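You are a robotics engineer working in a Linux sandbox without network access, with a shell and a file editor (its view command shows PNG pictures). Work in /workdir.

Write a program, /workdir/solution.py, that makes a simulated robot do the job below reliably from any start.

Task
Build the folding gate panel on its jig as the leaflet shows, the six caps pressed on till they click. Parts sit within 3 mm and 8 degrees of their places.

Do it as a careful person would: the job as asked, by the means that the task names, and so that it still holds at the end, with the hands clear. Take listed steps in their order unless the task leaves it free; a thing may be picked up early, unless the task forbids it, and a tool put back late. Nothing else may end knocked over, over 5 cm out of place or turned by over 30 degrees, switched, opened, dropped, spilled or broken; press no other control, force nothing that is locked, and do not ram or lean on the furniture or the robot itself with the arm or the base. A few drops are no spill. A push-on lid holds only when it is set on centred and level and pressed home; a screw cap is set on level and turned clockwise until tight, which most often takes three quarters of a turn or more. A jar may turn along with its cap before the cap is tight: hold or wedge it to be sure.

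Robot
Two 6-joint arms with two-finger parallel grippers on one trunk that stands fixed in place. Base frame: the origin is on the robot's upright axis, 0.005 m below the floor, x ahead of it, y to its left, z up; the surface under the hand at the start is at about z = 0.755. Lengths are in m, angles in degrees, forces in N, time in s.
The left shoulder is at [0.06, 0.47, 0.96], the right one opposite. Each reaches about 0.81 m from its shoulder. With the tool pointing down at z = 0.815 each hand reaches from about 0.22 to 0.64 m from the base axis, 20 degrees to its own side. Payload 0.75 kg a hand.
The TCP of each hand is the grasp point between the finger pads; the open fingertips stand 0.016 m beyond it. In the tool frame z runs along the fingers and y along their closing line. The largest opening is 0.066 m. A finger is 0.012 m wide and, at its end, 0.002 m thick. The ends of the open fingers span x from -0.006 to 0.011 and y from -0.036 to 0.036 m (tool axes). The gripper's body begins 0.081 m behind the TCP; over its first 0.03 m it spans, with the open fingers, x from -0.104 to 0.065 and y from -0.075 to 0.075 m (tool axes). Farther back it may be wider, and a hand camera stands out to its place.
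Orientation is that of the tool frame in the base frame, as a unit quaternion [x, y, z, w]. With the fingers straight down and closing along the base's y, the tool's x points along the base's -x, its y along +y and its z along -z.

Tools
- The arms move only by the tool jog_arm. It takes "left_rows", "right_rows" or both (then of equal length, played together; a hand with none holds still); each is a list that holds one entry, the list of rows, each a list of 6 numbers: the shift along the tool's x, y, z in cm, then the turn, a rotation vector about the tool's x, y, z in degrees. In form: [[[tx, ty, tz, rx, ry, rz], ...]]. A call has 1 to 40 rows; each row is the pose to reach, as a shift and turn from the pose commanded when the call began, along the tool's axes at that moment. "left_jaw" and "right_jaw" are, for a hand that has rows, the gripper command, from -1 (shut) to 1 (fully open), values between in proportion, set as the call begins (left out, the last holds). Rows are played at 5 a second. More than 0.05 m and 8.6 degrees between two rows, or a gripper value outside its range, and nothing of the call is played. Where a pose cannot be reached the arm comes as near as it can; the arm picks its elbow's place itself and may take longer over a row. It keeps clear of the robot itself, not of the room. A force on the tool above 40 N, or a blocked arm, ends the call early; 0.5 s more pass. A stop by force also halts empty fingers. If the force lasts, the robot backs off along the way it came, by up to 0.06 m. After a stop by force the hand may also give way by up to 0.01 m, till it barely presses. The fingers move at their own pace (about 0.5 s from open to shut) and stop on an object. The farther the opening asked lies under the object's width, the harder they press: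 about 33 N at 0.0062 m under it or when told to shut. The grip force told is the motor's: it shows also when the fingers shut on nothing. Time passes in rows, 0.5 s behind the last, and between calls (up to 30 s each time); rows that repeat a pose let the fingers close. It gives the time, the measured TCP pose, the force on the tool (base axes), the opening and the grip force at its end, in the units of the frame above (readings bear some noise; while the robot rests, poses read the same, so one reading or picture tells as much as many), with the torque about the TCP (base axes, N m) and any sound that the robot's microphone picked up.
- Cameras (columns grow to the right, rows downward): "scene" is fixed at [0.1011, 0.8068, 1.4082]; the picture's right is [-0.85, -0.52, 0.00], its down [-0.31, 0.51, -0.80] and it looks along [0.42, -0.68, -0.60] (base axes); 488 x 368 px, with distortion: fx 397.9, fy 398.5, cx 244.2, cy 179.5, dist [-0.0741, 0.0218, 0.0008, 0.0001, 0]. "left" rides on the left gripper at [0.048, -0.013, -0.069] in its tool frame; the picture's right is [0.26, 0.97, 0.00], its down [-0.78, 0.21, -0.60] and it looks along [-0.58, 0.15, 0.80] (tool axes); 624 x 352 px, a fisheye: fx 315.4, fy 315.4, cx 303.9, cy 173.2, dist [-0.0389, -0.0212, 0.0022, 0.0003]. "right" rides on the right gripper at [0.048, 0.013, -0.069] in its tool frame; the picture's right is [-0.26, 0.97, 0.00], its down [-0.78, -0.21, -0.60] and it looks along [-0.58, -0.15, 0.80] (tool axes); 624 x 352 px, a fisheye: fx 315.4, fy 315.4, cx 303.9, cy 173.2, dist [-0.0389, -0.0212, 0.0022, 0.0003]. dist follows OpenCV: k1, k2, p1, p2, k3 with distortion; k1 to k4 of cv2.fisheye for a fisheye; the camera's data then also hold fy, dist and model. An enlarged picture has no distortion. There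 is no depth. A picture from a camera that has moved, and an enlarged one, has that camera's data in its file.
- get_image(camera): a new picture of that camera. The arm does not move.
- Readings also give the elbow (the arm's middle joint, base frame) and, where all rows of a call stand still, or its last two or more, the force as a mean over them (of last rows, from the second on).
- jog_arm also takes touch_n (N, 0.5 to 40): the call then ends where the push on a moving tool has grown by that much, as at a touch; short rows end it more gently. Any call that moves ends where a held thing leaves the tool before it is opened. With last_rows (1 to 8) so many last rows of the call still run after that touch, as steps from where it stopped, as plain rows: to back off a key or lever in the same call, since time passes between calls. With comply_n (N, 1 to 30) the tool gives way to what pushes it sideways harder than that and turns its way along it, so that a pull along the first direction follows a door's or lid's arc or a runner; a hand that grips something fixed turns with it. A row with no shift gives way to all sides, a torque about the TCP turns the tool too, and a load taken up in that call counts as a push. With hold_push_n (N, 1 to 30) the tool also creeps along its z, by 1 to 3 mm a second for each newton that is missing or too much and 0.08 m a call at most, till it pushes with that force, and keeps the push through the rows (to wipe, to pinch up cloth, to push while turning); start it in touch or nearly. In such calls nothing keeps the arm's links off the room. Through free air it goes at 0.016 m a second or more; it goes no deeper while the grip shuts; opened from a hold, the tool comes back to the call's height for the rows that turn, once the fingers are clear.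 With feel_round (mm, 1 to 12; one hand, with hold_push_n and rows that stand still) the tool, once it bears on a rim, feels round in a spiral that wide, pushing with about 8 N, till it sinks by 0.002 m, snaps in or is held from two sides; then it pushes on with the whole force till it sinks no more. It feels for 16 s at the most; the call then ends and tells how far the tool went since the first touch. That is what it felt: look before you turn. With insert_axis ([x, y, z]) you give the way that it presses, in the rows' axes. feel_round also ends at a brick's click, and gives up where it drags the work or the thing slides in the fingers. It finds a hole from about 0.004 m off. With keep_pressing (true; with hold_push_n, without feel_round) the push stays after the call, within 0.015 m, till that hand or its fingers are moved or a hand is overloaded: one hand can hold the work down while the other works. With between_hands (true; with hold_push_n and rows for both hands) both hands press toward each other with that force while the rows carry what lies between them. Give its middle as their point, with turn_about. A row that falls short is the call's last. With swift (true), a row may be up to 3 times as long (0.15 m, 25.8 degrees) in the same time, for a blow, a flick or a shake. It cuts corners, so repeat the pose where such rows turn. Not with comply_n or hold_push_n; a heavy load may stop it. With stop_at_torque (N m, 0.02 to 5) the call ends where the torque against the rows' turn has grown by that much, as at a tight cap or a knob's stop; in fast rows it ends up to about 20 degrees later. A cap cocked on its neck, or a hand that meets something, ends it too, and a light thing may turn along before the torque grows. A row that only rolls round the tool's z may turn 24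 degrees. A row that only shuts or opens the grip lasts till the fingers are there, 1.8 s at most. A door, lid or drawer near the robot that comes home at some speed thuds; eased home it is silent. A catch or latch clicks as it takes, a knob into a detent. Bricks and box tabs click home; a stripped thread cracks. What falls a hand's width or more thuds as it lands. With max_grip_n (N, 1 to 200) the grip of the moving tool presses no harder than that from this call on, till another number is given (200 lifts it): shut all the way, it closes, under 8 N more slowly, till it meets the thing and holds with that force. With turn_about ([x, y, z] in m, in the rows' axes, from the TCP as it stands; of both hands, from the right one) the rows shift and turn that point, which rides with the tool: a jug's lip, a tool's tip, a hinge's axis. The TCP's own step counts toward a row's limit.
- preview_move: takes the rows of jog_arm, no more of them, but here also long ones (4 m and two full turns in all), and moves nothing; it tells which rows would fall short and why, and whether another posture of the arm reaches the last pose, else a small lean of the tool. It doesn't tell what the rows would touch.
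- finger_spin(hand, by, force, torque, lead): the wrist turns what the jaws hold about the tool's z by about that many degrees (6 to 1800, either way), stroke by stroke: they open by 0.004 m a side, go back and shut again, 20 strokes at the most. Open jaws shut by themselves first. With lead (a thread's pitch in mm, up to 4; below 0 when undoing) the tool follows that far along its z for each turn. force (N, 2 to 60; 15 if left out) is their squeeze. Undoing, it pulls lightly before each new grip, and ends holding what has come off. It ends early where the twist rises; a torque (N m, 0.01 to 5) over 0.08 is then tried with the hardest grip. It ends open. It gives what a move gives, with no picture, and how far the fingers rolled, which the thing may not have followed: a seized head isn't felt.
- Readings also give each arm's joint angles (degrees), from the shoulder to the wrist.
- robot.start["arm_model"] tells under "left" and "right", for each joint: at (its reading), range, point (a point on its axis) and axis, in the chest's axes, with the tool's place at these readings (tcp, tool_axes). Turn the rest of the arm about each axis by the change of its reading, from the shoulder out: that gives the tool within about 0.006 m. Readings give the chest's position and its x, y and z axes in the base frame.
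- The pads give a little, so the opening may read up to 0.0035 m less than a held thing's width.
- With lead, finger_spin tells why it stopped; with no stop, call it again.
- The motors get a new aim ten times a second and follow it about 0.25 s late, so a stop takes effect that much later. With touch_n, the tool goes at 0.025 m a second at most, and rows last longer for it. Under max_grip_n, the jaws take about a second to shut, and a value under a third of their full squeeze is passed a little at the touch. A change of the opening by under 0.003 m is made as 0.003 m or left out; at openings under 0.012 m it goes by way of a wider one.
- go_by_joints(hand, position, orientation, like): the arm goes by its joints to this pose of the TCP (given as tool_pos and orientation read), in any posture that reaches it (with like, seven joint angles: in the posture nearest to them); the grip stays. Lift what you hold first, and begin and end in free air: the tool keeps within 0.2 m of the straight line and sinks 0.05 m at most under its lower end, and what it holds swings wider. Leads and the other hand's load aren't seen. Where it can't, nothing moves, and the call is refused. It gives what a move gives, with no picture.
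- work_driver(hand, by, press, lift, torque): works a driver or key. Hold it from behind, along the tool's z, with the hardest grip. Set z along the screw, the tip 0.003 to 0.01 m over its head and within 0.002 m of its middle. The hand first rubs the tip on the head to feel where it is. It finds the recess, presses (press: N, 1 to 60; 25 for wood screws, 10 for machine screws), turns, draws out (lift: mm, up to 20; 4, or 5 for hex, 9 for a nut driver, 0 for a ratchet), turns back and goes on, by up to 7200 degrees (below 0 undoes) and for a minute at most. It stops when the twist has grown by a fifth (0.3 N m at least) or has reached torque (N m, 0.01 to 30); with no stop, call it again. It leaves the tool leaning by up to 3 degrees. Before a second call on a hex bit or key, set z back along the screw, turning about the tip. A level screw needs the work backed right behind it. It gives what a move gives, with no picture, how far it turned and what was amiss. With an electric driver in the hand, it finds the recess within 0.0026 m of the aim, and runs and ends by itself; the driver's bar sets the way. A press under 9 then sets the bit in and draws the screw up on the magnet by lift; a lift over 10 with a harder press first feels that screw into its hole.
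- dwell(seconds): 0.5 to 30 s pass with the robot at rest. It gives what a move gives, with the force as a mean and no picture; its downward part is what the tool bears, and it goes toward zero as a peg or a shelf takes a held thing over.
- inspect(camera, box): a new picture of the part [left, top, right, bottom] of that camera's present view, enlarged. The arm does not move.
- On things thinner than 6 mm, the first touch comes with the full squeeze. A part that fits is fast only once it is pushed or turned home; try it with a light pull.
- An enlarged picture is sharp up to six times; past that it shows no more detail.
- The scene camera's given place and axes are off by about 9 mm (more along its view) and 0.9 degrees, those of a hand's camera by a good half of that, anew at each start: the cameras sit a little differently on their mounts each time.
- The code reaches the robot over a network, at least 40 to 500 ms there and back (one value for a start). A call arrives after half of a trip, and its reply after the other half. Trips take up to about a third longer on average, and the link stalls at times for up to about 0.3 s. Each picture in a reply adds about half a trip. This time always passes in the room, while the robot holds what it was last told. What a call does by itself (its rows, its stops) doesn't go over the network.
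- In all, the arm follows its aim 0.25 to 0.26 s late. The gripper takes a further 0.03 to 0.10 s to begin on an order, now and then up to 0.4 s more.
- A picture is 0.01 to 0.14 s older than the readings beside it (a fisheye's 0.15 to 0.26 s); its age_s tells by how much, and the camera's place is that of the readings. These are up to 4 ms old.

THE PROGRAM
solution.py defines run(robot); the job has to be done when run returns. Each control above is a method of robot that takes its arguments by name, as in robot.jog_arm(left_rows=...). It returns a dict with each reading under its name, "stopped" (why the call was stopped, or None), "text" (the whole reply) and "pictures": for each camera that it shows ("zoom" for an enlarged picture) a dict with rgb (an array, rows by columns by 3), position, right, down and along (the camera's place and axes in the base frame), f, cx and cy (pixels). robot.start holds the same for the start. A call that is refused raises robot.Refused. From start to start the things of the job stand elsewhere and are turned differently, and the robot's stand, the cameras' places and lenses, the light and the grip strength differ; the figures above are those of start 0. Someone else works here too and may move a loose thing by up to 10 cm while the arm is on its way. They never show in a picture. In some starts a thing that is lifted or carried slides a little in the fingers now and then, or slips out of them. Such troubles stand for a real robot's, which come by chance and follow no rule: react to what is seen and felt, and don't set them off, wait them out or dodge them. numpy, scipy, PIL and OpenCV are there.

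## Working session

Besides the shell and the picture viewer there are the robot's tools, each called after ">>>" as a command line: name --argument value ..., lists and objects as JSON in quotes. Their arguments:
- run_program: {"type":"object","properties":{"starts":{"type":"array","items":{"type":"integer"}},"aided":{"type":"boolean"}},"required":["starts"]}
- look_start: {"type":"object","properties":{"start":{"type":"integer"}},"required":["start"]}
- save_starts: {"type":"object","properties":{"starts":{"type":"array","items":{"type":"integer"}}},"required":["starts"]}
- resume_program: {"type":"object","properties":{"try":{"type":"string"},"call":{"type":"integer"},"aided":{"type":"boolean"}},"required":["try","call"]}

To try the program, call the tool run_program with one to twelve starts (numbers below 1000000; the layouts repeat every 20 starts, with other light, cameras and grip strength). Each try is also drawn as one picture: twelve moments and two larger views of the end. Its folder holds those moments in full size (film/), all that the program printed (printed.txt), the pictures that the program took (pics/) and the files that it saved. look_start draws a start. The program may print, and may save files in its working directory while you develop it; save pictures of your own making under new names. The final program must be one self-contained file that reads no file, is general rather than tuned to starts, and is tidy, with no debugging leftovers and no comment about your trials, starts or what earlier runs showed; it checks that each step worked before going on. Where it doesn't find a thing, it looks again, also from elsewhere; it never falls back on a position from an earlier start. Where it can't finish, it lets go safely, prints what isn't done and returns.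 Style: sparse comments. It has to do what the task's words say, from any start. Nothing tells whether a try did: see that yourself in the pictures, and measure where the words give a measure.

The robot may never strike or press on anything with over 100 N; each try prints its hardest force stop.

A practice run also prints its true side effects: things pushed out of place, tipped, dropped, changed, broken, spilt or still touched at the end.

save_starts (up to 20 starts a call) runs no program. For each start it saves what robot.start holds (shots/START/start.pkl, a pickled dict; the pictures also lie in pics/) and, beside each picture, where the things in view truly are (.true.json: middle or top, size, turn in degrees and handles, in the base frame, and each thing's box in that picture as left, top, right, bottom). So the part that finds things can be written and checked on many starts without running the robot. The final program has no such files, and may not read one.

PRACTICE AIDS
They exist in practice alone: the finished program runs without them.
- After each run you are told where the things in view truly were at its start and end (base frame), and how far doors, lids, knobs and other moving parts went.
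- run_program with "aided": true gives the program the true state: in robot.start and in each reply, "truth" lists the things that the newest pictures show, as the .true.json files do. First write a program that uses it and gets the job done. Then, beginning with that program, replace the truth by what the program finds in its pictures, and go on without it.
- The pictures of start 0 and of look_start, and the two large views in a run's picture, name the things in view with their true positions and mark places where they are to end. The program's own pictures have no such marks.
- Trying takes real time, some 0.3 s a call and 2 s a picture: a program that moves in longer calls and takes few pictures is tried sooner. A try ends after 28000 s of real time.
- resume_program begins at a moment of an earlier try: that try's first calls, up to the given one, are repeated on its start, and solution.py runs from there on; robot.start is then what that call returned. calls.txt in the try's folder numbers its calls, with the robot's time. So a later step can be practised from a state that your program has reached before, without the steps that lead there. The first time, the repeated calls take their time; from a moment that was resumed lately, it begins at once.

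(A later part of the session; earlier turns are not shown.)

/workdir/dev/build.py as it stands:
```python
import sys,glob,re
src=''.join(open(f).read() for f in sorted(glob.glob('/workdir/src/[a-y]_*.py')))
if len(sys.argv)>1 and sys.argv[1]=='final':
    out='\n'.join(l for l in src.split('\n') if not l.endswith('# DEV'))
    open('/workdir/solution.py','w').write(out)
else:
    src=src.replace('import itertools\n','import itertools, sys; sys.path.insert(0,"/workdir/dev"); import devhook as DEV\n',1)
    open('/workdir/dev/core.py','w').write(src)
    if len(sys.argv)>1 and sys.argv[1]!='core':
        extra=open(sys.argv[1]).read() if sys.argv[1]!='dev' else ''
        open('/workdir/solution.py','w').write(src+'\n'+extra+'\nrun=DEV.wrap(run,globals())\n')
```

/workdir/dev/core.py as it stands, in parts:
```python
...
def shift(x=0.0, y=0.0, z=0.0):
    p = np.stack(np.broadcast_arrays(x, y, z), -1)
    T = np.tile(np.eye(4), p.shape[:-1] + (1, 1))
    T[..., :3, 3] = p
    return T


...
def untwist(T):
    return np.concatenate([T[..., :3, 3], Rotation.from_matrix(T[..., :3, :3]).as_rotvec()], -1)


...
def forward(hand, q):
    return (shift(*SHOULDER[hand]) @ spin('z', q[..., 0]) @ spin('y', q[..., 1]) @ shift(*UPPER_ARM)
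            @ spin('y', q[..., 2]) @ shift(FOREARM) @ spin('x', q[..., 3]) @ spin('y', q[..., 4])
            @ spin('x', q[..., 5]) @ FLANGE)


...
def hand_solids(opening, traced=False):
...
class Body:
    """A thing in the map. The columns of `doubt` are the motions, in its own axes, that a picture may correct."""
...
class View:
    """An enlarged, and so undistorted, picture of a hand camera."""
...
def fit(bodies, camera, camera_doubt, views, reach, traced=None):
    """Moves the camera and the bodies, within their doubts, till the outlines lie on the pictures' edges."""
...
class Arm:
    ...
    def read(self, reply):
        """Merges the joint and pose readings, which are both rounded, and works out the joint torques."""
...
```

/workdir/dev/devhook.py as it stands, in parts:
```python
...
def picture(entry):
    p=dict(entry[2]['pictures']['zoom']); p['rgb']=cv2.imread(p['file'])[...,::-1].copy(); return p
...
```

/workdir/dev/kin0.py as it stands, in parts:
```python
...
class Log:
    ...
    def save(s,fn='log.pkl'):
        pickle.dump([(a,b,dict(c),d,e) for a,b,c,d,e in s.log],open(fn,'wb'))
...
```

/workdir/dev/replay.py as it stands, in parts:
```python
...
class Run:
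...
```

View /workdir/runs/044_start30015/film.png

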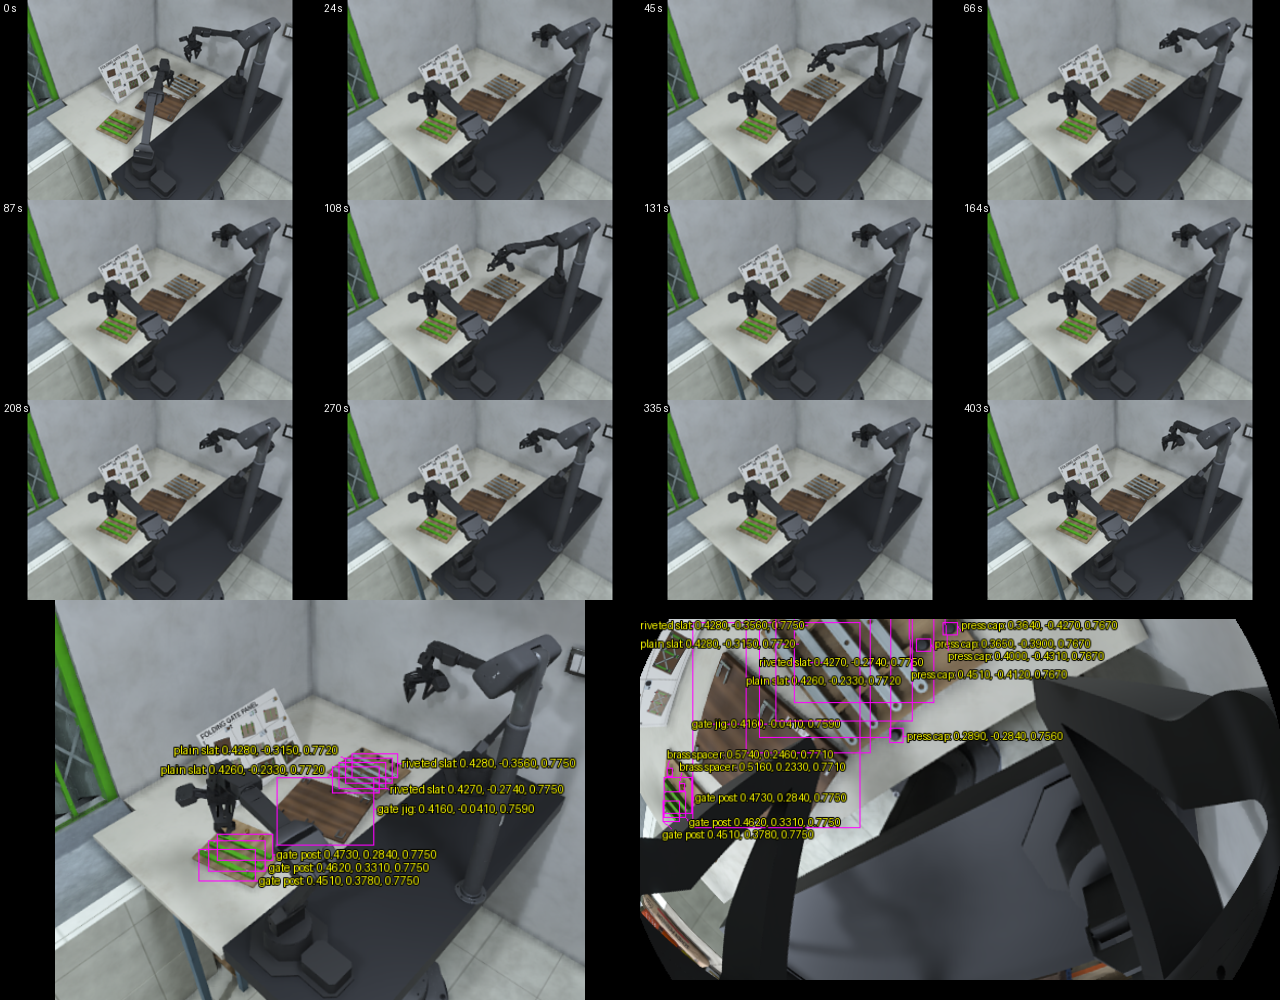

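```bash
cd /workdir && cat src/b_vis.py; python -c "
from PIL import Image
import glob
fs=['runs/044_start30015/pics/%s_zoom.png'%n for n in ('009','013')]
ims=[Image.open(f) for f in fs]
print([i.size for i in ims])
W=sum(i.width for i in ims);H=max(i.height for i in ims)
o=Image.new('RGB',(W,H));x=0
for i in ims:o.paste(i,(x,0));x+=i.width
o.save('/tmp/l.png')"
```

```text
# ---------------------------------------------------------------- vision

WIDE, MEDIUM, NARROW = [0, 0, 624, 352], [60, 0, 548, 352], [128, 0, 480, 346]


def tint(rgb):
    total = rgb.sum(-1) + 24
    return np.stack([1.3 * (rgb[..., 0] - rgb[..., 1]) / total, (rgb[..., 1] - rgb[..., 2]) / total,
                     0.09 * np.log(total)], -1)


def white_of(rgb):
    """The colour of the table top: the bright, pale part of the picture."""
    pixels = rgb[::4, ::4].reshape(-1, 3).astype(float)
    pale = pixels[(np.ptp(pixels, axis=1) < 0.25 * pixels.max(1)) & (pixels.max(1) > 60)]
    if len(pale) < 100:
        return COLOURS[TABLE]
    return np.median(pale[pale.sum(1) >= np.percentile(pale.sum(1), 30)], axis=0)


class View:
    """An enlarged, and so undistorted, picture of a hand camera."""

    def __init__(self, picture, white):
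        self.f, self.centre = picture['f'], np.array([picture['cx'], picture['cy']]) - 0.5
        self.image = cv2.GaussianBlur((picture['rgb'] * (COLOURS[TABLE] / white)).astype(np.float32), (0, 0), 0.7)
        self.size = np.array(self.image.shape[1::-1])

    def pixels(self, points):
        return points[..., :2] / np.maximum(points[..., 2:], 1e-3) * self.f + self.centre

    def rays(self, pixels):
        rays = np.c_[(pixels - self.centre) / self.f, np.ones(len(pixels))]
        return rays / norm(rays, axis=1)[:, None]

    def shows(self, pixels):
        return ((pixels > 4) & (pixels < self.size - 5)).all(-1)

    def colours(self, pixels):
        pixels = np.clip(pixels, -1e4, 1e4).astype(np.float32)
        return cv2.remap(self.image, pixels[..., 0], pixels[..., 1], cv2.INTER_LINEAR,
                         borderMode=cv2.BORDER_REPLICATE)


def cast(bodies, camera, rays):
    """Depth, stuff and body index that each ray meets first."""
    depth, stuff, owner = np.full(len(rays), 1e4), np.full(len(rays), TABLE), np.full(len(rays), -1)
    for index, body in enumerate(bodies):
        seen = inv(body.pose) @ camera
        local = rays @ seen[:3, :3].T
        for solid in body.solids:
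            t = solid.hit(seen[:3, 3], local)
            first = t < depth
            depth[first], stuff[first], owner[first] = t[first], solid.stuff, index
    return depth, stuff, owner


def outline_points(bodies, camera, view):
    """Points along all outlines. Columns: place, direction, body index, stuff, end of the body (0 on long sides)."""
    rows = [np.zeros((0, 9))]
    for index, body in enumerate(bodies):
        seen = inv(camera) @ body.pose
        eye = inv(seen)[:3, 3]
        for solid in body.solids:
            if not solid.traced:
                continue
            a, b = solid.outline(eye)
            if solid.stuff in (STEEL, BRASS) and not body.toppled:
                # Upright metal faces mirror what lies around them, so only their upper edges show.
                upper = np.minimum(a[:, 2], b[:, 2]) > solid.middle[2]
                a, b = a[upper], b[upper]
            length = norm(b - a, axis=1)
            end = np.sign(a[:, 1] + b[:, 1]) * (length < 20)
            a, b = apply(seen, a), apply(seen, b)
            steps = length * view.f / np.maximum((a[:, 2] + b[:, 2]) / 2, 60)
            steps /= np.where(length > 20, np.clip(steps.sum() / 120, 3, 9), 2.5)
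            steps = np.minimum(steps, length / np.where(length > 20, 2, 0.4)) + 1e-9
            run = np.r_[0, np.cumsum(steps)]
            at = np.arange(0.5, run[-1])
            k = np.searchsorted(run, at) - 1
            along = b[k] - a[k]
            rows.append(np.c_[a[k] + along * ((at - run[k]) / steps[k])[:, None], along,
                              np.tile([index, solid.stuff], (len(k), 1)), end[k]])
    rows = np.concatenate(rows)
    return rows[(rows[:, 2] > 15) & view.shows(view.pixels(rows[:, :3]))]


class Edges:
    """The visible outline points of the map in one view, with the picture's edges across each."""

    def __init__(self, bodies, camera, view, reach, traced):
        rows = outline_points(bodies[:traced], camera, view)
        pixels, distance = view.pixels(rows[:, :3]), norm(rows[:, :3], axis=1)
        along = view.pixels(rows[:, :3] + 1e-3 * rows[:, 3:6]) - pixels
        normal = along[:, ::-1] * [1, -1] / (norm(along, axis=1)[:, None] + 1e-12)
        both = view.rays(np.r_[pixels - 0.7 * normal, pixels + 0.7 * normal])
        depth, stuff, owner = [x.reshape(2, -1) for x in cast(bodies, camera, both)]
        own = (owner == rows[:, 6]) & (stuff == rows[:, 7]) & (abs(depth - distance) < 20)
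        normal[own[1]] *= -1
        behind = np.where(own[1], stuff[0], stuff[1])
        keep = ((own[0] ^ own[1]) & (behind != rows[:, 7]) & (behind != UNSEEN)
                & (np.where(own[1], depth[0], depth[1]) > distance - 2))
        self.view, self.pixels, self.normal = view, pixels[keep], normal[keep]
        self.points, self.owner, self.end = rows[keep, :3], rows[keep, 6].astype(int), rows[keep, 8]
        if keep.any():
            self.reach = max(3.0, reach * view.f / np.median(self.points[:, 2]))
            self.search(rows[keep, 7].astype(int), behind[keep])

    def search(self, stuff, behind):
        step = max(1.0, self.reach / 20)
        count = np.ceil(self.reach / step) + 3
        offsets = np.arange(-count, count + 1) * step
        line = self.pixels[:, None] + self.normal[:, None] * offsets[:, None]
        beside = (self.normal[:, ::-1] * [1.5, -1.5])[:, None]
        colours = sum(self.view.colours(line + k * beside) for k in (-1, 0, 1)) / 3
        sharp = norm(colours[:, 2:] - colours[:, :-2], axis=-1)
        a, b, c = sharp[:, 1:-3], sharp[:, 2:-2], sharp[:, 3:-1]
        peak = (b >= a) & (b > c)
        self.offsets = offsets[3:-3] + step * np.where(peak, 0.5 * (a - c) / np.minimum(a - 2 * b + c, -1e-6), 0)
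        tints = tint(colours)

        def score(inside):
            contrast = tint(COLOURS[behind]) - tint(inside)
            g = (tints * (contrast / np.maximum((contrast ** 2).sum(1), 0.04 ** 2)[:, None])[:, None]).sum(-1)
            broad, fine = (g[:, 6:] + g[:, 5:-1] - g[:, 1:-5] - g[:, :-6]) / 2, g[:, 4:-2] - g[:, 2:-4]
            return np.where(peak & (broad > 0.25), np.sqrt(np.clip(broad, 0, 1.2) * np.clip(fine, 0, 1)), 0)
        self.scores = np.maximum(score(COLOURS[stuff]), 0.7 * score(GLARING[stuff]))

    def linearise(self, bodies, camera, camera_doubt):
        """Sets how far each point moves across its edge for each doubt of the camera and the bodies."""
        P = self.points
        g = np.c_[self.normal, -(self.normal * P[:, :2]).sum(1) / P[:, 2]] * self.view.f / P[:, 2:]
        still = ~np.array([body.rides for body in bodies])[self.owner]
        columns = [-(np.c_[g, np.cross(P, g)] * still[:, None]) @ camera_doubt]
        for index, body in enumerate(bodies):
            mine, back = self.owner == index, inv(body.pose) @ camera
            local = g[mine] @ back[:3, :3].T
            columns.append(np.zeros((len(P), body.doubt.shape[1])))
            columns[-1][mine] = np.c_[local, np.cross(apply(back, P[mine]), local)] @ body.doubt
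        # Blur and bevels make a whole outline look a little wider or narrower, which must not pass for depth.
        swelling = (self.owner[:, None] == np.arange(len(bodies))) * (0.1 + 0.06 * self.view.f / P[:, 2:])
        self.slopes = np.hstack(columns + [swelling])

    def choose(self, change, spread):
        miss = self.offsets - (self.slopes @ change)[:, None]
        weights = self.scores * np.exp(-miss ** 2 / (2 * spread ** 2))
        best = np.arange(len(miss)), weights.argmax(1)
        allowed = np.maximum(1.5, 0.4 * self.view.f / self.points[:, 2])
        self.found = (weights[best] > 0.1) & (abs(miss[best]) < allowed)
        return self.offsets[best], weights[best] / spread ** 2


def judge(body, end, found, *normal):
    """Sets the share of a body's outline that was found: in all, and at its worse end or in its worst direction."""
    body.edges, body.match = len(found), found.sum() / max(len(found), 1)
    if body.kind == 'jig':
        normal = np.array(normal)
        shares = np.linalg.solve(normal @ normal.T + 10 * np.eye(2), (normal * found) @ normal.T + 6 * np.eye(2))
        body.detail = np.linalg.eigvals(shares).real.min()
    else:
        body.detail = min((found[end == e].sum() + 1.2) / (np.sum(end == e) + 2) for e in (-1, 1))


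def fit(bodies, camera, camera_doubt, views, reach, traced=None):
    """Moves the camera and the bodies, within their doubts, till the outlines lie on the pictures' edges."""
    first_camera, first_poses = camera, [body.pose for body in bodies]
    ends = np.cumsum([camera_doubt.shape[1]] + [body.doubt.shape[1] for body in bodies])
    state, change = np.zeros((2, ends[-1] + len(bodies)))
    for radius in np.geomspace(reach, 1.2, max(2, int(np.ceil(np.log(reach / 1.2) / np.log(2.3))) + 1)):
        sets = [e for e in (Edges(bodies, camera, view, radius, traced) for view in views) if len(e.points)]
        for edges in sets:
            edges.linearise(bodies, camera, camera_doubt)
        change[:ends[-1]] = 0
        for share in (0.6, 0.42, 0.3, 0.21, 0.15, 0.12):
            information, pull = np.eye(len(state)), -state
            for edges in sets:
                offset, weight = edges.choose(change, max(edges.reach * share, 1.0))
                information = information + edges.slopes.T @ (edges.slopes * weight[:, None])
                pull = pull + edges.slopes.T @ (weight * offset)
            change = np.linalg.solve(information, pull)
        state[:ends[-1]] += change[:ends[-1]]
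        camera = first_camera @ twist(camera_doubt @ state[:ends[0]])
        for body, pose, part in zip(bodies, first_poses, np.split(state, ends)[1:]):
            body.pose = (camera @ inv(first_camera) if body.rides else np.eye(4)) @ pose @ twist(body.doubt @ part)
    rows = np.concatenate([np.zeros((0, 5))] + [np.c_[e.owner, e.end, e.found, e.normal] for e in sets])
    for index, body in enumerate(bodies[:traced]):
        judge(body, *rows[rows[:, 0] == index, 1:].T)
    DEV.fitted(sets)  # DEV
    return camera


def likeness(rgb, stuffs):
    """How likely each pixel is to show one of these stuffs."""
    known = tint(np.r_[COLOURS[:UNSEEN], GLARING[:UNSEEN]]).astype(np.float32)
    miss = (((tint(rgb)[..., None, :] - known) / np.float32([0.03, 0.03, 0.04])) ** 2).sum(-1)
    odds = (1 + miss / 4) ** -4
    return odds[..., np.isin(np.arange(len(known)) % UNSEEN, stuffs)].sum(-1) / odds.sum(-1)


def spot(kind, view, camera, cover, z, centre, span, count, elsewhere=()):
    """The likeliest poses for a thing at height z, by its colour and shape in the picture as seen from above."""
    solid = SHAPES[kind][0]
    alikes = {PLY: [GREEN, BRASS, WALNUT], ZINC: [TABLE if z > TABLE_Z else STEEL]}
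    stuffs = [solid.stuff] + alikes.get(solid.stuff, [])
    width, length, top = np.ptp(solid.points, axis=0)
    cell = 5.0 if width > 50 else 1.5 if length > 50 else 1.0
    line = np.arange(-span, span, cell)
    grid = np.stack(np.broadcast_arrays(centre[0] + line, centre[1] + line[:, None], z + top), -1)
    pixels = view.pixels(apply(inv(camera), grid))
    coarse = np.stack(np.meshgrid(*[np.arange(2, n, 4) for n in view.size]), -1)
    hidden = (cast(cover, camera, view.rays(coarse.reshape(-1, 2)))[2] >= 0).reshape(coarse.shape[:2])
    column, row = np.moveaxis(np.clip(pixels // 4, 0, view.size // 4 - 1).astype(int), -1, 0)
    alike = likeness(view.colours(pixels), stuffs)
    if solid.stuff == PLY:
        alike = cv2.morphologyEx(alike, cv2.MORPH_CLOSE, np.ones((7, 7)))
    evidence = (2 * alike - 1) * (view.shows(pixels) & ~hidden[row, column])
    for body in elsewhere:
        evidence[(abs(apply(inv(body.pose), grid)[..., :2]) < body.solids[0].points.max(0)[:2]).all(-1)] = -1
    half = int(solid.radius / cell) + 5
    found = []
    for yaw in np.arange(0, 180, 5 if width > 50 else 3 if length > 50 else 180) * DEG:
        corners = (apply(spin('z', yaw), solid.points)[:, :2] / cell + half).round().astype(np.int32)
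        inside = cv2.fillConvexPoly(np.zeros((2 * half + 1,) * 2, np.float32), cv2.convexHull(corners), 1)
        around = cv2.dilate(inside, cv2.getStructuringElement(cv2.MORPH_ELLIPSE, (9, 9))) - inside
        score = cv2.filter2D(evidence.astype(np.float32), -1, (inside / inside.sum() - around / around.sum()) / 2,
                             borderType=cv2.BORDER_CONSTANT)
        peaks = (score == cv2.dilate(score, np.ones((11, 11)))) & (score > 0.15)
        found += [(s, level(x, y, z, yaw)) for s, (x, y, _) in zip(score[peaks], grid[peaks])]
    poses = []
    for _, pose in sorted(found, key=lambda f: -f[0]):
        steps = [inv(other) @ pose for other in poses]
        if not any((abs(s[:2, 3]) < [0.7 * width, 0.7 * length]).all() and abs(wrap(yaw_of(s), np.pi)) < 30 * DEG
                   for s in steps):
            poses.append(pose)
            if len(poses) == count:
                break
    return poses
[(624, 624), (624, 624)]
```

View /tmp/l.png

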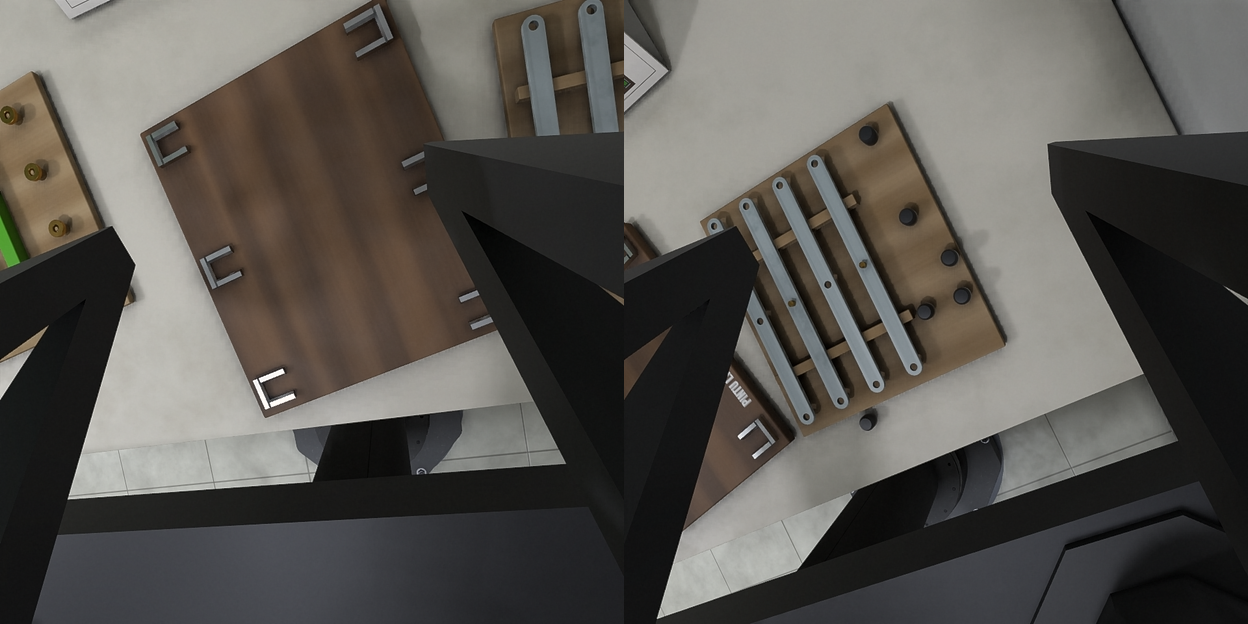

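```bash
cd /workdir && cat src/a_geo.py; cat dev/replay.py
```

```text
"""Builds the folding gate panel on its jig. Lengths are in mm and angles in radians."""
import itertools

import cv2
import numpy as np
from numpy.linalg import inv, norm
from scipy.spatial import ConvexHull
from scipy.spatial.transform import Rotation

DEG = np.pi / 180


class Trouble(Exception):
    """A step did not work out."""


class NoWay(Trouble):
    """A part lies where it cannot be fetched from."""


# ---------------------------------------------------------------- frames

def shift(x=0.0, y=0.0, z=0.0):
    p = np.stack(np.broadcast_arrays(x, y, z), -1)
    T = np.tile(np.eye(4), p.shape[:-1] + (1, 1))
    T[..., :3, 3] = p
    return T


def spin(axis, angle):
    i, j = {'x': (1, 2), 'y': (2, 0), 'z': (0, 1)}[axis]
    T = np.tile(np.eye(4), np.shape(angle) + (1, 1))
    T[..., i, i] = T[..., j, j] = np.cos(angle)
    T[..., j, i] = np.sin(angle)
    T[..., i, j] = -T[..., j, i]
    return T


def level(x, y, z, yaw=0.0):
    return shift(x, y, z) @ spin('z', yaw)


def raised(pose, height):
    return shift(z=height) @ pose


def yaw_of(T):
    return np.arctan2(T[..., 1, 0], T[..., 0, 0])


def twist(v):
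    T = shift(*v[:3])
    T[:3, :3] = Rotation.from_rotvec(v[3:]).as_matrix()
    return T


def untwist(T):
    return np.concatenate([T[..., :3, 3], Rotation.from_matrix(T[..., :3, :3]).as_rotvec()], -1)


def apply(T, points):
    points = np.asarray(points, float)
    moved = points @ np.swapaxes(T[..., :3, :3], -1, -2)
    return moved + (T[..., :3, 3] if points.ndim == 1 else T[..., None, :3, 3])


def wrap(angle, period=2 * np.pi):
    return (angle + period / 2) % period - period / 2


# ---------------------------------------------------------------- kinematics

SIDE = {'left': 1, 'right': -1}
SHOULDER = {hand: np.array([60.0, 470.0 * side, 960.0]) for hand, side in SIDE.items()}
UPPER_ARM, FOREARM = np.array([59.55, 0.0, 300.0]), 300.0
WRIST = 199.7
FLANGE = spin('y', 90 * DEG) @ shift(z=WRIST)
JOINT_MIN = np.array([-100, -100, -58, -171, 12, -171]) * DEG
JOINT_MAX = np.array([100, 67, 84, 171, 122, 171]) * DEG


def forward(hand, q):
    return (shift(*SHOULDER[hand]) @ spin('z', q[..., 0]) @ spin('y', q[..., 1]) @ shift(*UPPER_ARM)
            @ spin('y', q[..., 2]) @ shift(FOREARM) @ spin('x', q[..., 3]) @ spin('y', q[..., 4])
            @ spin('x', q[..., 5]) @ FLANGE)


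def backward(hand, T):
    """Joint angles for tool poses, NaN where out of reach."""
    wrist = T @ inv(FLANGE)
    x, y, z = np.moveaxis(wrist[..., :3, 3] - SHOULDER[hand], -1, 0)
    out, upper = np.hypot(x, y), norm(UPPER_ARM)
    span = np.hypot(out, z)
    with np.errstate(invalid='ignore'):
        rise = np.arctan2(z, out) + np.arccos((upper ** 2 + span ** 2 - FOREARM ** 2) / (2 * upper * span))
    waist, shoulder = np.arctan2(y, x), np.arctan2(UPPER_ARM[2], UPPER_ARM[0]) - rise
    pitch = -np.arctan2(z - upper * np.sin(rise), out - upper * np.cos(rise))
    M = spin('y', -pitch) @ spin('z', -waist) @ wrist
    return np.stack([waist, shoulder, pitch - shoulder, np.arctan2(M[..., 1, 0], -M[..., 2, 0]),
                     np.arccos(np.clip(M[..., 0, 0], -1, 1)), np.arctan2(M[..., 0, 1], M[..., 0, 2])], -1)


def joint_room(hand, q):
    """How far the joints are from their ends and, counted as an angle, the hand from the robot's body."""
    corners = apply(forward(hand, q), [[0, 0, 16], [-115, 0, -110], [65, 0, -90], [0, -75, -100], [0, 75, -100]])
    clear = np.minimum(norm((corners - SHOULDER[hand])[..., :2], axis=-1) - 100,
                       (corners * [1, SIDE[hand], 1] - [205, 640, 860]).max(-1))
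    return np.nan_to_num(np.concatenate([q - JOINT_MIN, JOINT_MAX - q, clear / 200], -1), nan=-1.0).min(-1)


def jacobian(function, x, step=1e-5):
    """Motion of a pose in its own axes for each variable."""
    back = inv(function(x))
    return np.stack([untwist(back @ function(x + d)) / step for d in np.eye(len(x)) * step], -1)


# ---------------------------------------------------------------- shapes

TABLE, WALNUT, PLY, GREEN, STEEL, ZINC, BRASS, BLACK, UNSEEN = range(9)
COLOURS = np.array([[150, 150, 150], [66, 53, 44], [110, 94, 74], [64, 129, 33], [88, 93, 98],
                    [112, 122, 131], [82, 64, 27], [29, 30, 33], [0, 0, 0]], float)
GLARING = np.array([[150, 150, 150], [84, 69, 58], [128, 111, 89], [130, 185, 100], [170, 172, 178],
                    [142, 152, 161], [215, 185, 110], [48, 49, 54], [0, 0, 0]], float)
DECK, NEST_TOP, TRAY = 14.5, 21.0, 10.5
PITCH, PIN_Y, PIN_TOP, HOLE_Y = 125.0, 85.0, 31.0, 105.4
POST_TOP, LAYER, CAP_TOP, SNAP = 14.0, 4.0, 14.0, 1.5


class Solid:
    """A convex solid with optional upright holes."""

    def __init__(self, points, stuff, holes=(), traced=True):
        self.points, self.stuff, self.holes = np.array(points, float), stuff, holes
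        self.traced = traced and stuff != UNSEEN
        hull = ConvexHull(self.points)
        self.planes, face = np.unique(hull.equations.round(5) + 0.0, axis=0, return_inverse=True)
        self.edges = np.array([[*np.delete(hull.simplices[a], k), face[a], face[b]] for a in range(len(face))
                               for k, b in enumerate(hull.neighbors[a]) if face[a] < face[b]])
        low, high = self.points.min(0), self.points.max(0)
        self.middle, self.radius = (low + high) / 2, norm(high - low) / 2
        self.rims = np.zeros((0, 2), int)
        for (x, y, r), z in itertools.product(holes, (low[2], high[2])):
            index = len(self.points) + np.arange(24)
            self.rims = np.r_[self.rims, np.c_[index, np.roll(index, 1)]]
            self.points = np.r_[self.points, turned([(r, z)], x, y)]

    def hit(self, eye, rays):
        depth, middle = np.full(len(rays), np.inf), self.middle - eye
        near = np.flatnonzero((rays @ middle) ** 2 > middle @ middle - self.radius ** 2)
        if len(near):
            rays = rays[near]
            slope = rays @ self.planes[:, :3].T + 1e-12
            t = -(self.planes[:, :3] @ eye + self.planes[:, 3]) / slope
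            enter, leave = np.where(slope < 0, t, 0).max(1), np.where(slope > 0, t, 1e4).min(1)
            solid = enter < leave
            for x, y, r in self.holes:
                solid &= np.maximum(*[norm(eye[:2] + rays[:, :2] * t[:, None] - [x, y], axis=1)
                                      for t in (enter, leave)]) > r
            depth[near[solid]] = enter[solid]
        return depth

    def outline(self, eye):
        facing = self.planes[:, :3] @ eye + self.planes[:, 3] > 0
        ends = np.r_[self.edges[facing[self.edges[:, 2]] != facing[self.edges[:, 3]], :2], self.rims]
        return self.points[ends[:, 0]], self.points[ends[:, 1]]


def turned(profile, x=0.0, y=0.0):
    return [[x + r * np.cos(a), y + r * np.sin(a), z] for r, z in profile for a in np.arange(24) * 15 * DEG]


def block(x0, x1, y0, y1, z0, z1, bevel=0.0):
    corners = itertools.product(((x0, 1), (x1, -1)), ((y0, 1), (y1, -1)), ((z0, 1), (z1, -1)))
    return [np.array(c)[:, 0] + bevel * np.array(c)[:, 1] * keep for c in corners for keep in 1 - np.eye(3)]


def jig_solids():
    """The deck and its nests, whose inner faces mirror the posts."""
    solids = [Solid(block(-150, 150, -125, 125, 0, DECK, 2.4), WALNUT)]
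    for x, end, (a, b, stuff) in itertools.product((-PITCH, 0, PITCH), (-1, 1), ((1.8, 6.0, STEEL), (0, 1.8, UNSEEN))):
        wall = ((a, DECK), (b, DECK), (b, NEST_TOP), (a, min(NEST_TOP, 18.2 + 2 * a)))
        solids.append(Solid([[x + side * (9 + b), end * (111 + d), z] for side in (-1, 1) for d, z in wall], stuff))
        solids += [Solid([[x + side * (9 + d), end * y, z] for y in (85, 111) for d, z in wall], stuff)
                   for side in (-1, 1)]
    return solids


def slat_solid(*holes):
    rim = [(8, 0), (8, LAYER)]
    return Solid(turned(rim, y=-HOLE_Y) + turned(rim, y=HOLE_Y), ZINC, [(0, y, 3.64) for y in holes])


SHAPES = {
    'jig': jig_solids(),
    'post tray': [Solid(block(-109.6, 109.6, -125, 125, 0, TRAY, 1), PLY)]
    + [Solid(turned([(6, TRAY), (6, 20)], 75, y), PLY, traced=False) for y in (-90, -30, 30, 90)],
    'slat tray': [Solid(block(-115, 115, -125, 125, 0, TRAY, 1), PLY)]
    + [Solid(block(-108, 48, y - 5, y + 5, TRAY, 20.5), PLY, traced=False) for y in (-60, 60)],
    'post': [Solid(block(-7.9, 7.9, -109.5, 109.5, 0, POST_TOP, 0.8), GREEN)]
    + [Solid(turned([(3, POST_TOP), (3, PIN_TOP - 1.3), (1.7, PIN_TOP)], y=y), STEEL) for y in (-PIN_Y, PIN_Y)],
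    'riveted slat': [slat_solid(-HOLE_Y, HOLE_Y), Solid(turned([(2.9, LAYER), (2.9, 8.7), (1.75, 10)]), BRASS)],
    'plain slat': [slat_solid(-HOLE_Y, 0, HOLE_Y)],
    'spacer': [Solid(turned([(7.8, 0), (8.2, 0.4), (8.2, 3.6), (7.8, LAYER)]), BRASS, [(0, 0, 3.6)])],
    'cap': [Solid(turned([(7.65, 0), (7.65, 10.7), (5.7, CAP_TOP)]), BLACK)],
}

# Sections of a finger: z, least and most x, inner and outer y beyond half the opening.
FINGER = np.array([[16, -1.85, 8.1, -0.15, 1.6], [-12, -11.7, 13.5, 2.5, 14], [-39, -21.5, 20.5, 5, 26],
                   [-52, -28, 29.5, 6.1, 30], [-81, -28, 29.5, 8, 30]])
TIPS = np.array([[3.0, 0, 15]])
PALM = [block(-38, 30, -75, 75, -130, -81), block(30, 65, -30, 30, -110, -73),
        [[x, y, z] for y in (-22, 22) for x, z in ((-38, -88), (-104, -99), (-115, -122), (-38, -150))],
        block(-35, 35, -35, 35, -230, -130)]


def finger_piece(sections, side, opening, grow=0.0):
    return [[x, side * (opening / 2 + y), z + grow] for z, x0, x1, y0, y1 in sections
            for x in (x0 - grow, x1 + grow) for y in (y0 - grow / 3, y1 + grow)]


def hand_solids(opening, traced=False):
    solids = [Solid(points, UNSEEN) for points in (PALM[0], PALM[2])]
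    for side in (-1, 1):
        solids.append(Solid(finger_piece(FINGER[:2], side, opening), BLACK) if traced else
                      Solid(finger_piece(FINGER[:2], side, opening, 0.8), UNSEEN))
        solids += [Solid(finger_piece(sections, side, opening, 1.5), UNSEEN)
                   for sections in (FINGER[1:3], FINGER[2:])]
    return solids


def family(kind):
    return kind.split()[-1]


def is_bar(kind):
    return family(kind) in ('post', 'slat')


def headings(kind):
    return spin('z', np.arange(0, 360, 180 if is_bar(kind) else 30) * DEG)


def on_its_side(kind):
    """The ways in which a part may lie that has fallen over."""
    poses = headings(kind) @ shift(z=7.8) @ spin('y', 90 * DEG) @ shift(z=-7.0)
    return poses if kind in ('post', 'cap') else poses[:0]


class Body:
    """A thing in the map. The columns of `doubt` are the motions, in its own axes, that a picture may correct."""

    def __init__(self, kind, pose, solids=None):
        self.kind, self.pose, self.solids = kind, pose, solids or SHAPES[kind]
        self.doubt = np.zeros((6, 0))
        self.rides = False
        self.slot = None
        self.failures = self.moves = 0
        self.edges, self.match, self.detail = 0, 0.0, 0.0

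    @property
    def place(self):
        return self.pose[:3, 3]

    @property
    def middle(self):
        return apply(self.pose, self.solids[0].middle)

    @property
    def upright(self):
        """The pose that it would have if it stood level, with the same middle."""
        return level(*self.middle - self.solids[0].middle, np.arctan2(-self.pose[0, 1], self.pose[1, 1]))

    @property
    def toppled(self):
        return self.pose[2, 2] < 0.7

    @property
    def quality(self):
        return (self.match + self.detail) / 2

    @property
    def astray(self):
        return self.edges > 150 and self.match < 0.3

    def beyond(self, place):
        """How far a place lies outside the outline."""
        return (abs(apply(inv(self.pose), place)[:2]) - self.solids[0].points.max(0)[:2]).max()

    def bears(self, other):
        return self.beyond(other.place) < 0

    def loosen(self, across, upward=0.0):
        """Allows for a thing to lie elsewhere on its support."""
        turn = 0.01 if self.solids[0].radius > 20 else 0.08 * self.toppled
        doubt = np.zeros((6, 5))
        doubt[:3, :3] = self.pose[:3, :3].T * [across, across, upward]
        doubt[3, 3], doubt[3:, 4] = turn * upward, turn * across * self.pose[2, :3]
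        self.doubt = doubt[:, doubt.any(0)]
        return self

    def slacken(self, tool, slip, swivel=0.0):
        """Allows for a held part to have slid, or swung about the fingertips."""
        seen = inv(self.pose) @ tool
        turns = np.c_[seen[:3, :3] * ([0.004, 0.02, 0.004] if is_bar(self.kind) else [0.002, 0.01, 0.002]),
                      [0, 0, swivel]]
        swings = np.cross(apply(seen, TIPS[0]), turns.T).T
        slides = seen[:3, :3] * [0.9, 0.6, 0.6] * [[1], [1], [1 if is_bar(self.kind) or self.toppled else 0.4]]
        self.doubt = slip * np.block([[slides, swings], [np.zeros((3, 3)), turns]])
        return self
import sys; sys.path.insert(0,'/workdir/dev')
from core import *
from plot import sheet,plots
class Run:
    def __init__(s,run):
        s.L,s.E=DEV.load(run); s.looks={c:k for c,n,k in s.E if n=='look'}
    def views(s,c):
        k=s.looks[c]; cs=[]
        while s.L[c][0]=='inspect': cs.insert(0,c); c-=1
        return [View(DEV.picture(s.L[i]),k['white']) for i in cs[-2:]]
    def scene(s,c):
        k=s.looks[c]; B=[]
        for kind,pose,rides,e,m,d in k['bodies']:
            b=Body(kind,pose); b.rides=rides; b.edges=e; b.match=m; b.doubt=d; B.append(b)
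        h=Body('hand',k['tool'],hand_solids(k['opening'])); h.rides=True
        return B+[h],k['tool']@k['mount']
def crop(e,px,half=30,size=300,dots=True):
    sc=size/(2*half); M=np.array([[sc,0,size/2-sc*px[0]],[0,sc,size/2-sc*px[1]]])
    im=cv2.warpAffine(e.view.image*1.25,M,(size,size),flags=cv2.INTER_CUBIC); im=(255*(np.clip(im,0,255)/255.)**.75).astype(np.uint8)
    if dots:
        for u,f in zip(e.pixels,e.found):
            p=M@np.r_[u,1]
            if (abs(p)<2000).all(): cv2.circle(im,tuple((p*16).astype(int)),22,(0,255,255) if f else (255,0,0),-1,cv2.LINE_AA,4)
    return im
def edges_at(B,cam,v):
    e=Edges(B,cam,v,1.2,None); e.linearise(B,cam,np.zeros((6,0))); e.choose(np.zeros(e.slopes.shape[1]),1.0); return e
def mock(R,c,before=None):
    k=R.looks[c]; job=Job.__new__(Job); B,cam=R.scene(before or c); job.bodies=[b.loosen(0) for b in B[:-1]]; job.jig=B[0]; job.misfits=0; job.steps=leaflet(); job.daring=0; job.leads=[]
    a=Arm.__new__(Arm); a.hand=k['hand']; a.mount=k['mount']; a.opening=k['opening']; a.T=k['tool']; a.pose=lambda:a.T; V=R.views(c); a.views=lambda *b:V; a.q=k['q']; a.width=k['opening']; a.white=k['white']
    a.camera_doubt=lambda:np.diag(Calibration.NOISE)*.7
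    def found_at(cam,t): a.T=cam@inv(a.mount)
    a.found_at=found_at; a.held=next((b for b in job.bodies if b.rides),None); a.hold=inv(a.T)@a.held.pose if a.held else np.eye(4); job.arms=[a]
    return job,a,V
def lines(run,pat):
    return [(int(l.split()[0][1:]),l) for l in open('/workdir/runs/%s/dev.txt'%run) if pat in l]
```

```bash
cd /workdir && for r in runs/04[0-4]_* runs/03[5-9]_*; do echo -n "$(basename $r): "; grep -h " fingers " $r/dev.txt 2>/dev/null | head -4 | sed 's/^.[0-9]* fingers //; s/\[[0-9. ]*\]$//' | tr '\n' '|'; echo; done | grep -v ": $" | cut -c1-190; cat dev/core.py | head -5; grep -n "def picture" -A12 dev/*.py | head -30
```

```text
040_start20007: [8 14s] fingers 1.0 98 [-3.68 -9.77  5.1 ] |[12 20s] fingers 1.0 98 [-0.    0.3  -0.02] |
040_start313: [8 14s] fingers 1.0 89 [-2.09  7.72  6.72] |[12 20s] fingers 1.0 89 [0.01 0.09 0.  ] |
040_start323: [8 15s] fingers 1.0 90 [-1.23  1.23 -5.05] |[12 22s] fingers 1.0 90 [ 0.18 -0.02 -0.06] |
040_start357: [8 14s] fingers 1.0 91 [-1.18  2.38  2.49] |[12 19s] fingers 1.0 90 [-0.05  0.11 -0.02] |
040_start359: [8 13s] fingers 1.0 92 [1.06 0.71 0.01] |[12 18s] fingers 0.98 92 [0.07 0.1  0.01] |
040_start380: [8 14s] fingers 1.0 94 [-2.9   0.84  2.81] |[12 19s] fingers 0.98 94 [ 0.06  0.09 -0.01] |
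040_start5006: [8 14s] fingers 1.0 95 [-3.52 -0.87  6.21] |[12 20s] fingers 1.0 95 [0.02 0.14 0.01] |
041_start14: [8 14s] fingers 0.83 96 [-1.03  0.71  8.36] |[25 62s] fingers 0.98 96 [ 3.66 -2.36  7.52] |
041_start16: [8 13s] fingers 0.99 87 [ 1.93  1.46 -7.48] |[21 47s] fingers 0.99 88 [-0.25 -0.41 -5.92] |
041_start18: [8 13s] fingers 0.99 92 [-5.21  1.74  1.62] |[17 32s] fingers 0.97 93 [-0.03  6.12  8.91] |
041_start20007: [8 14s] fingers 1.0 98 [-3.68 -9.77  5.1 ] |[12 20s] fingers 1.0 98 [ 0.    0.31 -0.02] |[552 979s] TROUBLE the fingers do not get round the plain slat|[585 1032s] TROUBLE th
041_start29: [8 14s] fingers 1.0 88 [ 2.89  0.07 -5.32] |[12 19s] fingers 1.0 88 [-0.02  0.15 -0.01] |
041_start323: [8 15s] fingers 1.0 90 [-1.23  1.23 -5.05] |[12 22s] fingers 1.0 90 [ 0.18 -0.02 -0.06] |
041_start442: [8 16s] fingers 1.0 89 [ 3.26  3.58 -2.07] |[12 21s] fingers 0.99 89 [ 0.13  0.13 -0.01] |
041_start454: [8 14s] fingers 1.0 92 [-2.74  1.13 -1.46] |[12 19s] fingers 0.93 92 [ 0.08 -0.05 -0.01] |
041_start5001: [9 14s] fingers 1.0 91 [-3.87  4.28  3.44] |[13 19s] fingers 0.87 91 [ 0.06  0.06 -0.05] |
041_start5004: [8 13s] fingers 0.91 96 [-1.48 -1.92 13.08] |[20 36s] fingers 0.83 92 [ 4.8  -0.71  1.07] |
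041_start5010: [9 17s] fingers 1.0 93 [ 2.6  -1.28  0.81] |[13 22s] fingers 1.0 93 [ 0.16  0.19 -0.02] |
041_start5012: [8 15s] fingers 1.0 93 [-1.67 -0.79  2.14] |[12 20s] fingers 0.97 93 [-0.12  0.12 -0.01] |
042_start20007: [23 982s] TROUBLE the fingers do not get round the plain slat|
043_start20007: [31 995s] TROUBLE the fingers do not get round the plain slat|
044_start30000: [8 10s] fingers 1.0 90 [-3.26  1.6  -1.82] |[12 16s] fingers 1.0 90 [ 0.05  0.08 -0.03] |
044_start30001: [8 16s] fingers 1.0 91 [ 2.38  1.78 -0.52] |[12 22s] fingers 0.98 91 [ 0.04  0.22 -0.08] |
044_start30002: [8 13s] fingers 0.99 93 [-1.24  0.37  3.27] |[20 38s] fingers 0.99 90 [-3.45  0.89 -3.15] |
044_start30003: [8 13s] fingers 0.82 91 [-2.79  1.7  -5.78] |[17 36s] fingers 0.97 93 [2.45 0.86 6.74] |
044_start30004: [8 13s] fingers 0.95 87 [ -3.17  -4.21 -12.23] |[17 34s] fingers 0.99 88 [ 3.99  4.02 -7.64] |
044_start30010: [8 12s] fingers 0.91 89 [-1.76  3.06 -7.9 ] |[20 38s] fingers 0.97 94 [ 4.5  -0.48  4.88] |
044_start30011: [8 14s] fingers 0.94 90 [1.45 4.72 2.37] |[17 37s] fingers 0.93 88 [-2.88  4.71 -3.9 ] |
044_start30012: [8 12s] fingers 0.92 89 [1.96 5.08 0.64] |[23 47s] fingers 0.97 91 [-0.38  1.98  0.86] |
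044_start30013: [8 13s] fingers 0.95 91 [-6.51  5.94 -1.79] |[17 36s] fingers 0.99 93 [4.24 2.82 2.95] |
044_start30015: [8 14s] fingers 0.21 92 [-1.63 -3.32 -0.68] |[12 18s] fingers 0.41 86 [ 2.21  6.13 -3.04] |[19 29s] fingers 0.19 91 [ 0.16 -0.28 -0.1 ] |[23 34s] fingers 0.39 87 [ 1.97  5.9 
044_start30017: [8 14s] fingers 0.99 92 [-3.65  2.12 -0.37] |[21 43s] fingers 0.99 88 [-5.37  3.5  -0.85] |
044_start30018: [8 13s] fingers 0.99 90 [-5.11  0.69 -4.38] |[20 39s] fingers 0.99 93 [ 3.91 -0.55  1.4 ] |
035_start20000: [8 12s] fingers 1.0 95 [-0.31 -1.16  7.35] |[23 41s] fingers 0.98 89 [ 0.96 -1.57 -5.  ] |
035_start20001: [8 15s] fingers 1.0 86 [  5.33   4.32 -11.02] |[12 20s] fingers 0.98 86 [ 0.09  0.24 -0.08] |
035_start20002: [8 14s] fingers 0.94 90 [ 4.56  1.23 -1.95] |[20 36s] fingers 0.99 91 [0.46 0.12 2.29] |
035_start20003: [8 14s] fingers 0.98 93 [-2.66  3.5   4.36] |[17 37s] fingers 0.97 90 [ 4.19 -4.25 -5.13] |
035_start20004: [8 15s] fingers 1.0 89 [ 0.04  5.78 -6.2 ] |[12 20s] fingers 0.99 88 [ 0.2   0.15 -0.15] |
035_start20005: [8 13s] fingers 1.0 93 [ 0.69 -1.41  1.61] |[20 40s] fingers 0.93 90 [1.44 7.01 4.41] |
035_start20006: [8 14s] fingers 0.98 89 [ 3.47 -2.94 -7.37] |[20 40s] fingers 0.99 93 [ 5.3  -0.33  2.22] |
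035_start20007: [8 14s] fingers 1.0 98 [-3.68 -9.77  5.1 ] |[12 20s] fingers 1.0 98 [-0.    0.31 -0.01] |
035_start20008: [8 14s] fingers 0.97 91 [-3.39 -2.3  -1.96] |[20 41s] fingers 1.0 87 [-1.57  0.07 -5.68] |
035_start20009: [8 14s] fingers 0.96 90 [ 2.81  0.54 -6.83] |[23 44s] fingers 0.99 90 [ 3.12 -0.8  -3.84] |
035_start20014: [8 14s] fingers 0.99 92 [-0.94 -6.58 -5.68] |[17 35s] fingers 0.97 91 [-0.71 -0.58 -3.64] |
035_start20019: [8 14s] fingers 0.95 91 [-3.14 -0.54  0.68] |[23 49s] fingers 0.99 94 [1.53 0.31 4.32] |
"""Builds the folding gate panel on its jig. Lengths are in mm and angles in radians."""
import itertools, sys; sys.path.insert(0,"/workdir/dev"); import devhook as DEV

import cv2
import numpy as np
dev/devhook.py:48:def picture(entry):
dev/devhook.py-49-    p=dict(entry[2]['pictures']['zoom']); p['rgb']=cv2.imread(p['file'])[...,::-1].copy(); return p
dev/devhook.py-50-def checkpoint(job):
dev/devhook.py-51-    if not SAVE: return
dev/devhook.py-52-    os.makedirs('cp',exist_ok=True)
dev/devhook.py-53-    class P(pickle.Pickler):
dev/devhook.py-54-        def persistent_id(s,o):
dev/devhook.py-55-            if isinstance(o,Proxy): return 'robot'
dev/devhook.py-56-            if isinstance(o,type) and G.get(o.__name__) is o and o.__name__ not in('Rotation',): return o.__name__
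dev/devhook.py-57-    P(open('cp/%d.pkl'%(len(LOG)-1+BASE[0]),'wb')).dump(job)
dev/devhook.py-58-BASE=[0]
dev/devhook.py-59-def restore(fn,g,robot=None):
dev/devhook.py-60-    class U(pickle.Unpickler):
```

```bash
cd /workdir && python dev/build.py core >/dev/null; cat > /tmp/t1.py <<'E'
import sys; sys.path.insert(0,'/workdir/dev')
from replay import *
import time
R=Run('044_start30015')
def cam_of(i):
    for j in range(len(R.L)):
        if R.L[j][0]=='get_image' and 'right' in R.L[j][2]['pictures']:
            return R.L[j][2]
for i,e in enumerate(R.L[:13]): print(i,e[0], list(e[2].get('pictures',{})))
rep=cam_of(0)
a=Arm.__new__(Arm); a.hand='right'; a.clicked=False; a.read(R.L[0][2] if 'right_tool_pos' in R.L[0][2] else rep)
p=rep['pictures']['right']
camera = shift(*np.multiply(p['position'], 1000))
camera[:3, :3] = Rotation.from_matrix(np.c_[p['right'], p['down'], p['along']]).as_matrix()
mount=inv(forward('right',a.q))@camera
print(mount)
for c in (7,11):
    v=View(DEV.picture(R.L[c]),np.array([168,167,160.]))
    for dx in (-10,0,10):
      for dy in (-10,0,10):
        h=Body('hand',np.eye(4),hand_solids(66,True))
        t=time.time()
        cam=fit([h],mount@shift(dx,dy),np.diag([4,4,4,.004,.004,.004]),[v],12)
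        print(c,dx,dy,round(h.match,2),h.edges,untwist(inv(mount)@cam).round(3),round(time.time()-t,2))
E
python /tmp/t1.py
```

```text
0 start ['scene', 'right', 'left']
1 get_image ['left']
2 get_image ['right']
3 jog_arm []
4 jog_arm []
5 jog_arm []
6 inspect ['zoom']
7 inspect ['zoom']
8 inspect ['zoom']
9 jog_arm []
10 inspect ['zoom']
11 inspect ['zoom']
12 inspect ['zoom']
[[ -0.26  -0.77  -0.58  48.07]
 [  0.97  -0.21  -0.15  13.27]
 [ -0.    -0.6    0.8  -68.24]
 [  0.     0.     0.     1.  ]]
7 -10 -10 0.19 94 [-4.75 -8.38 -1.63 -0.    0.   -0.  ] 0.01
7 -10 0 0.2 92 [-3.06 -3.62 -3.3   0.    0.   -0.  ] 0.01
7 -10 10 0.22 86 [ 0.57 12.85 -1.9  -0.    0.   -0.  ] 0.01
7 0 -10 0.19 94 [-1.83 -5.19  1.16 -0.   -0.   -0.  ] 0.01
7 0 0 0.2 92 [-1.64 -3.26 -0.64  0.   -0.   -0.  ] 0.01
7 0 10 0.77 92 [ 7.99  8.21  8.79 -0.    0.   -0.  ] 0.01
7 10 -10 0.19 90 [15.55 -6.5   1.87 -0.    0.    0.  ] 0.01
7 10 0 0.78 91 [ 8.07  8.13  8.83 -0.    0.   -0.  ] 0.01
7 10 10 0.78 91 [ 8.06  8.2   8.81 -0.    0.   -0.  ] 0.01
11 -10 -10 0.4 92 [-2.86 -3.96 -2.48 -0.    0.    0.  ] 0.01
11 -10 0 0.45 85 [ -4.36  11.64 -10.54  -0.     0.    -0.  ] 0.01
11 -10 10 0.31 89 [-6.78 11.65  2.19 -0.    0.   -0.  ] 0.01
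11 0 -10 0.35 98 [ 1.77 -5.49 10.13 -0.    0.   -0.  ] 0.01
11 0 0 0.41 86 [ 2.2   6.08 -2.89 -0.   -0.    0.  ] 0.01
11 0 10 0.67 85 [ 5.64 12.47 -1.92 -0.   -0.   -0.01] 0.01
11 10 -10 0.21 87 [ 20.05 -10.04  -5.76  -0.     0.     0.  ] 0.01
11 10 0 0.97 91 [ 8.16  8.05  8.91 -0.    0.   -0.  ] 0.01
11 10 10 0.97 91 [ 8.15  8.11  8.9  -0.    0.   -0.  ] 0.01
```

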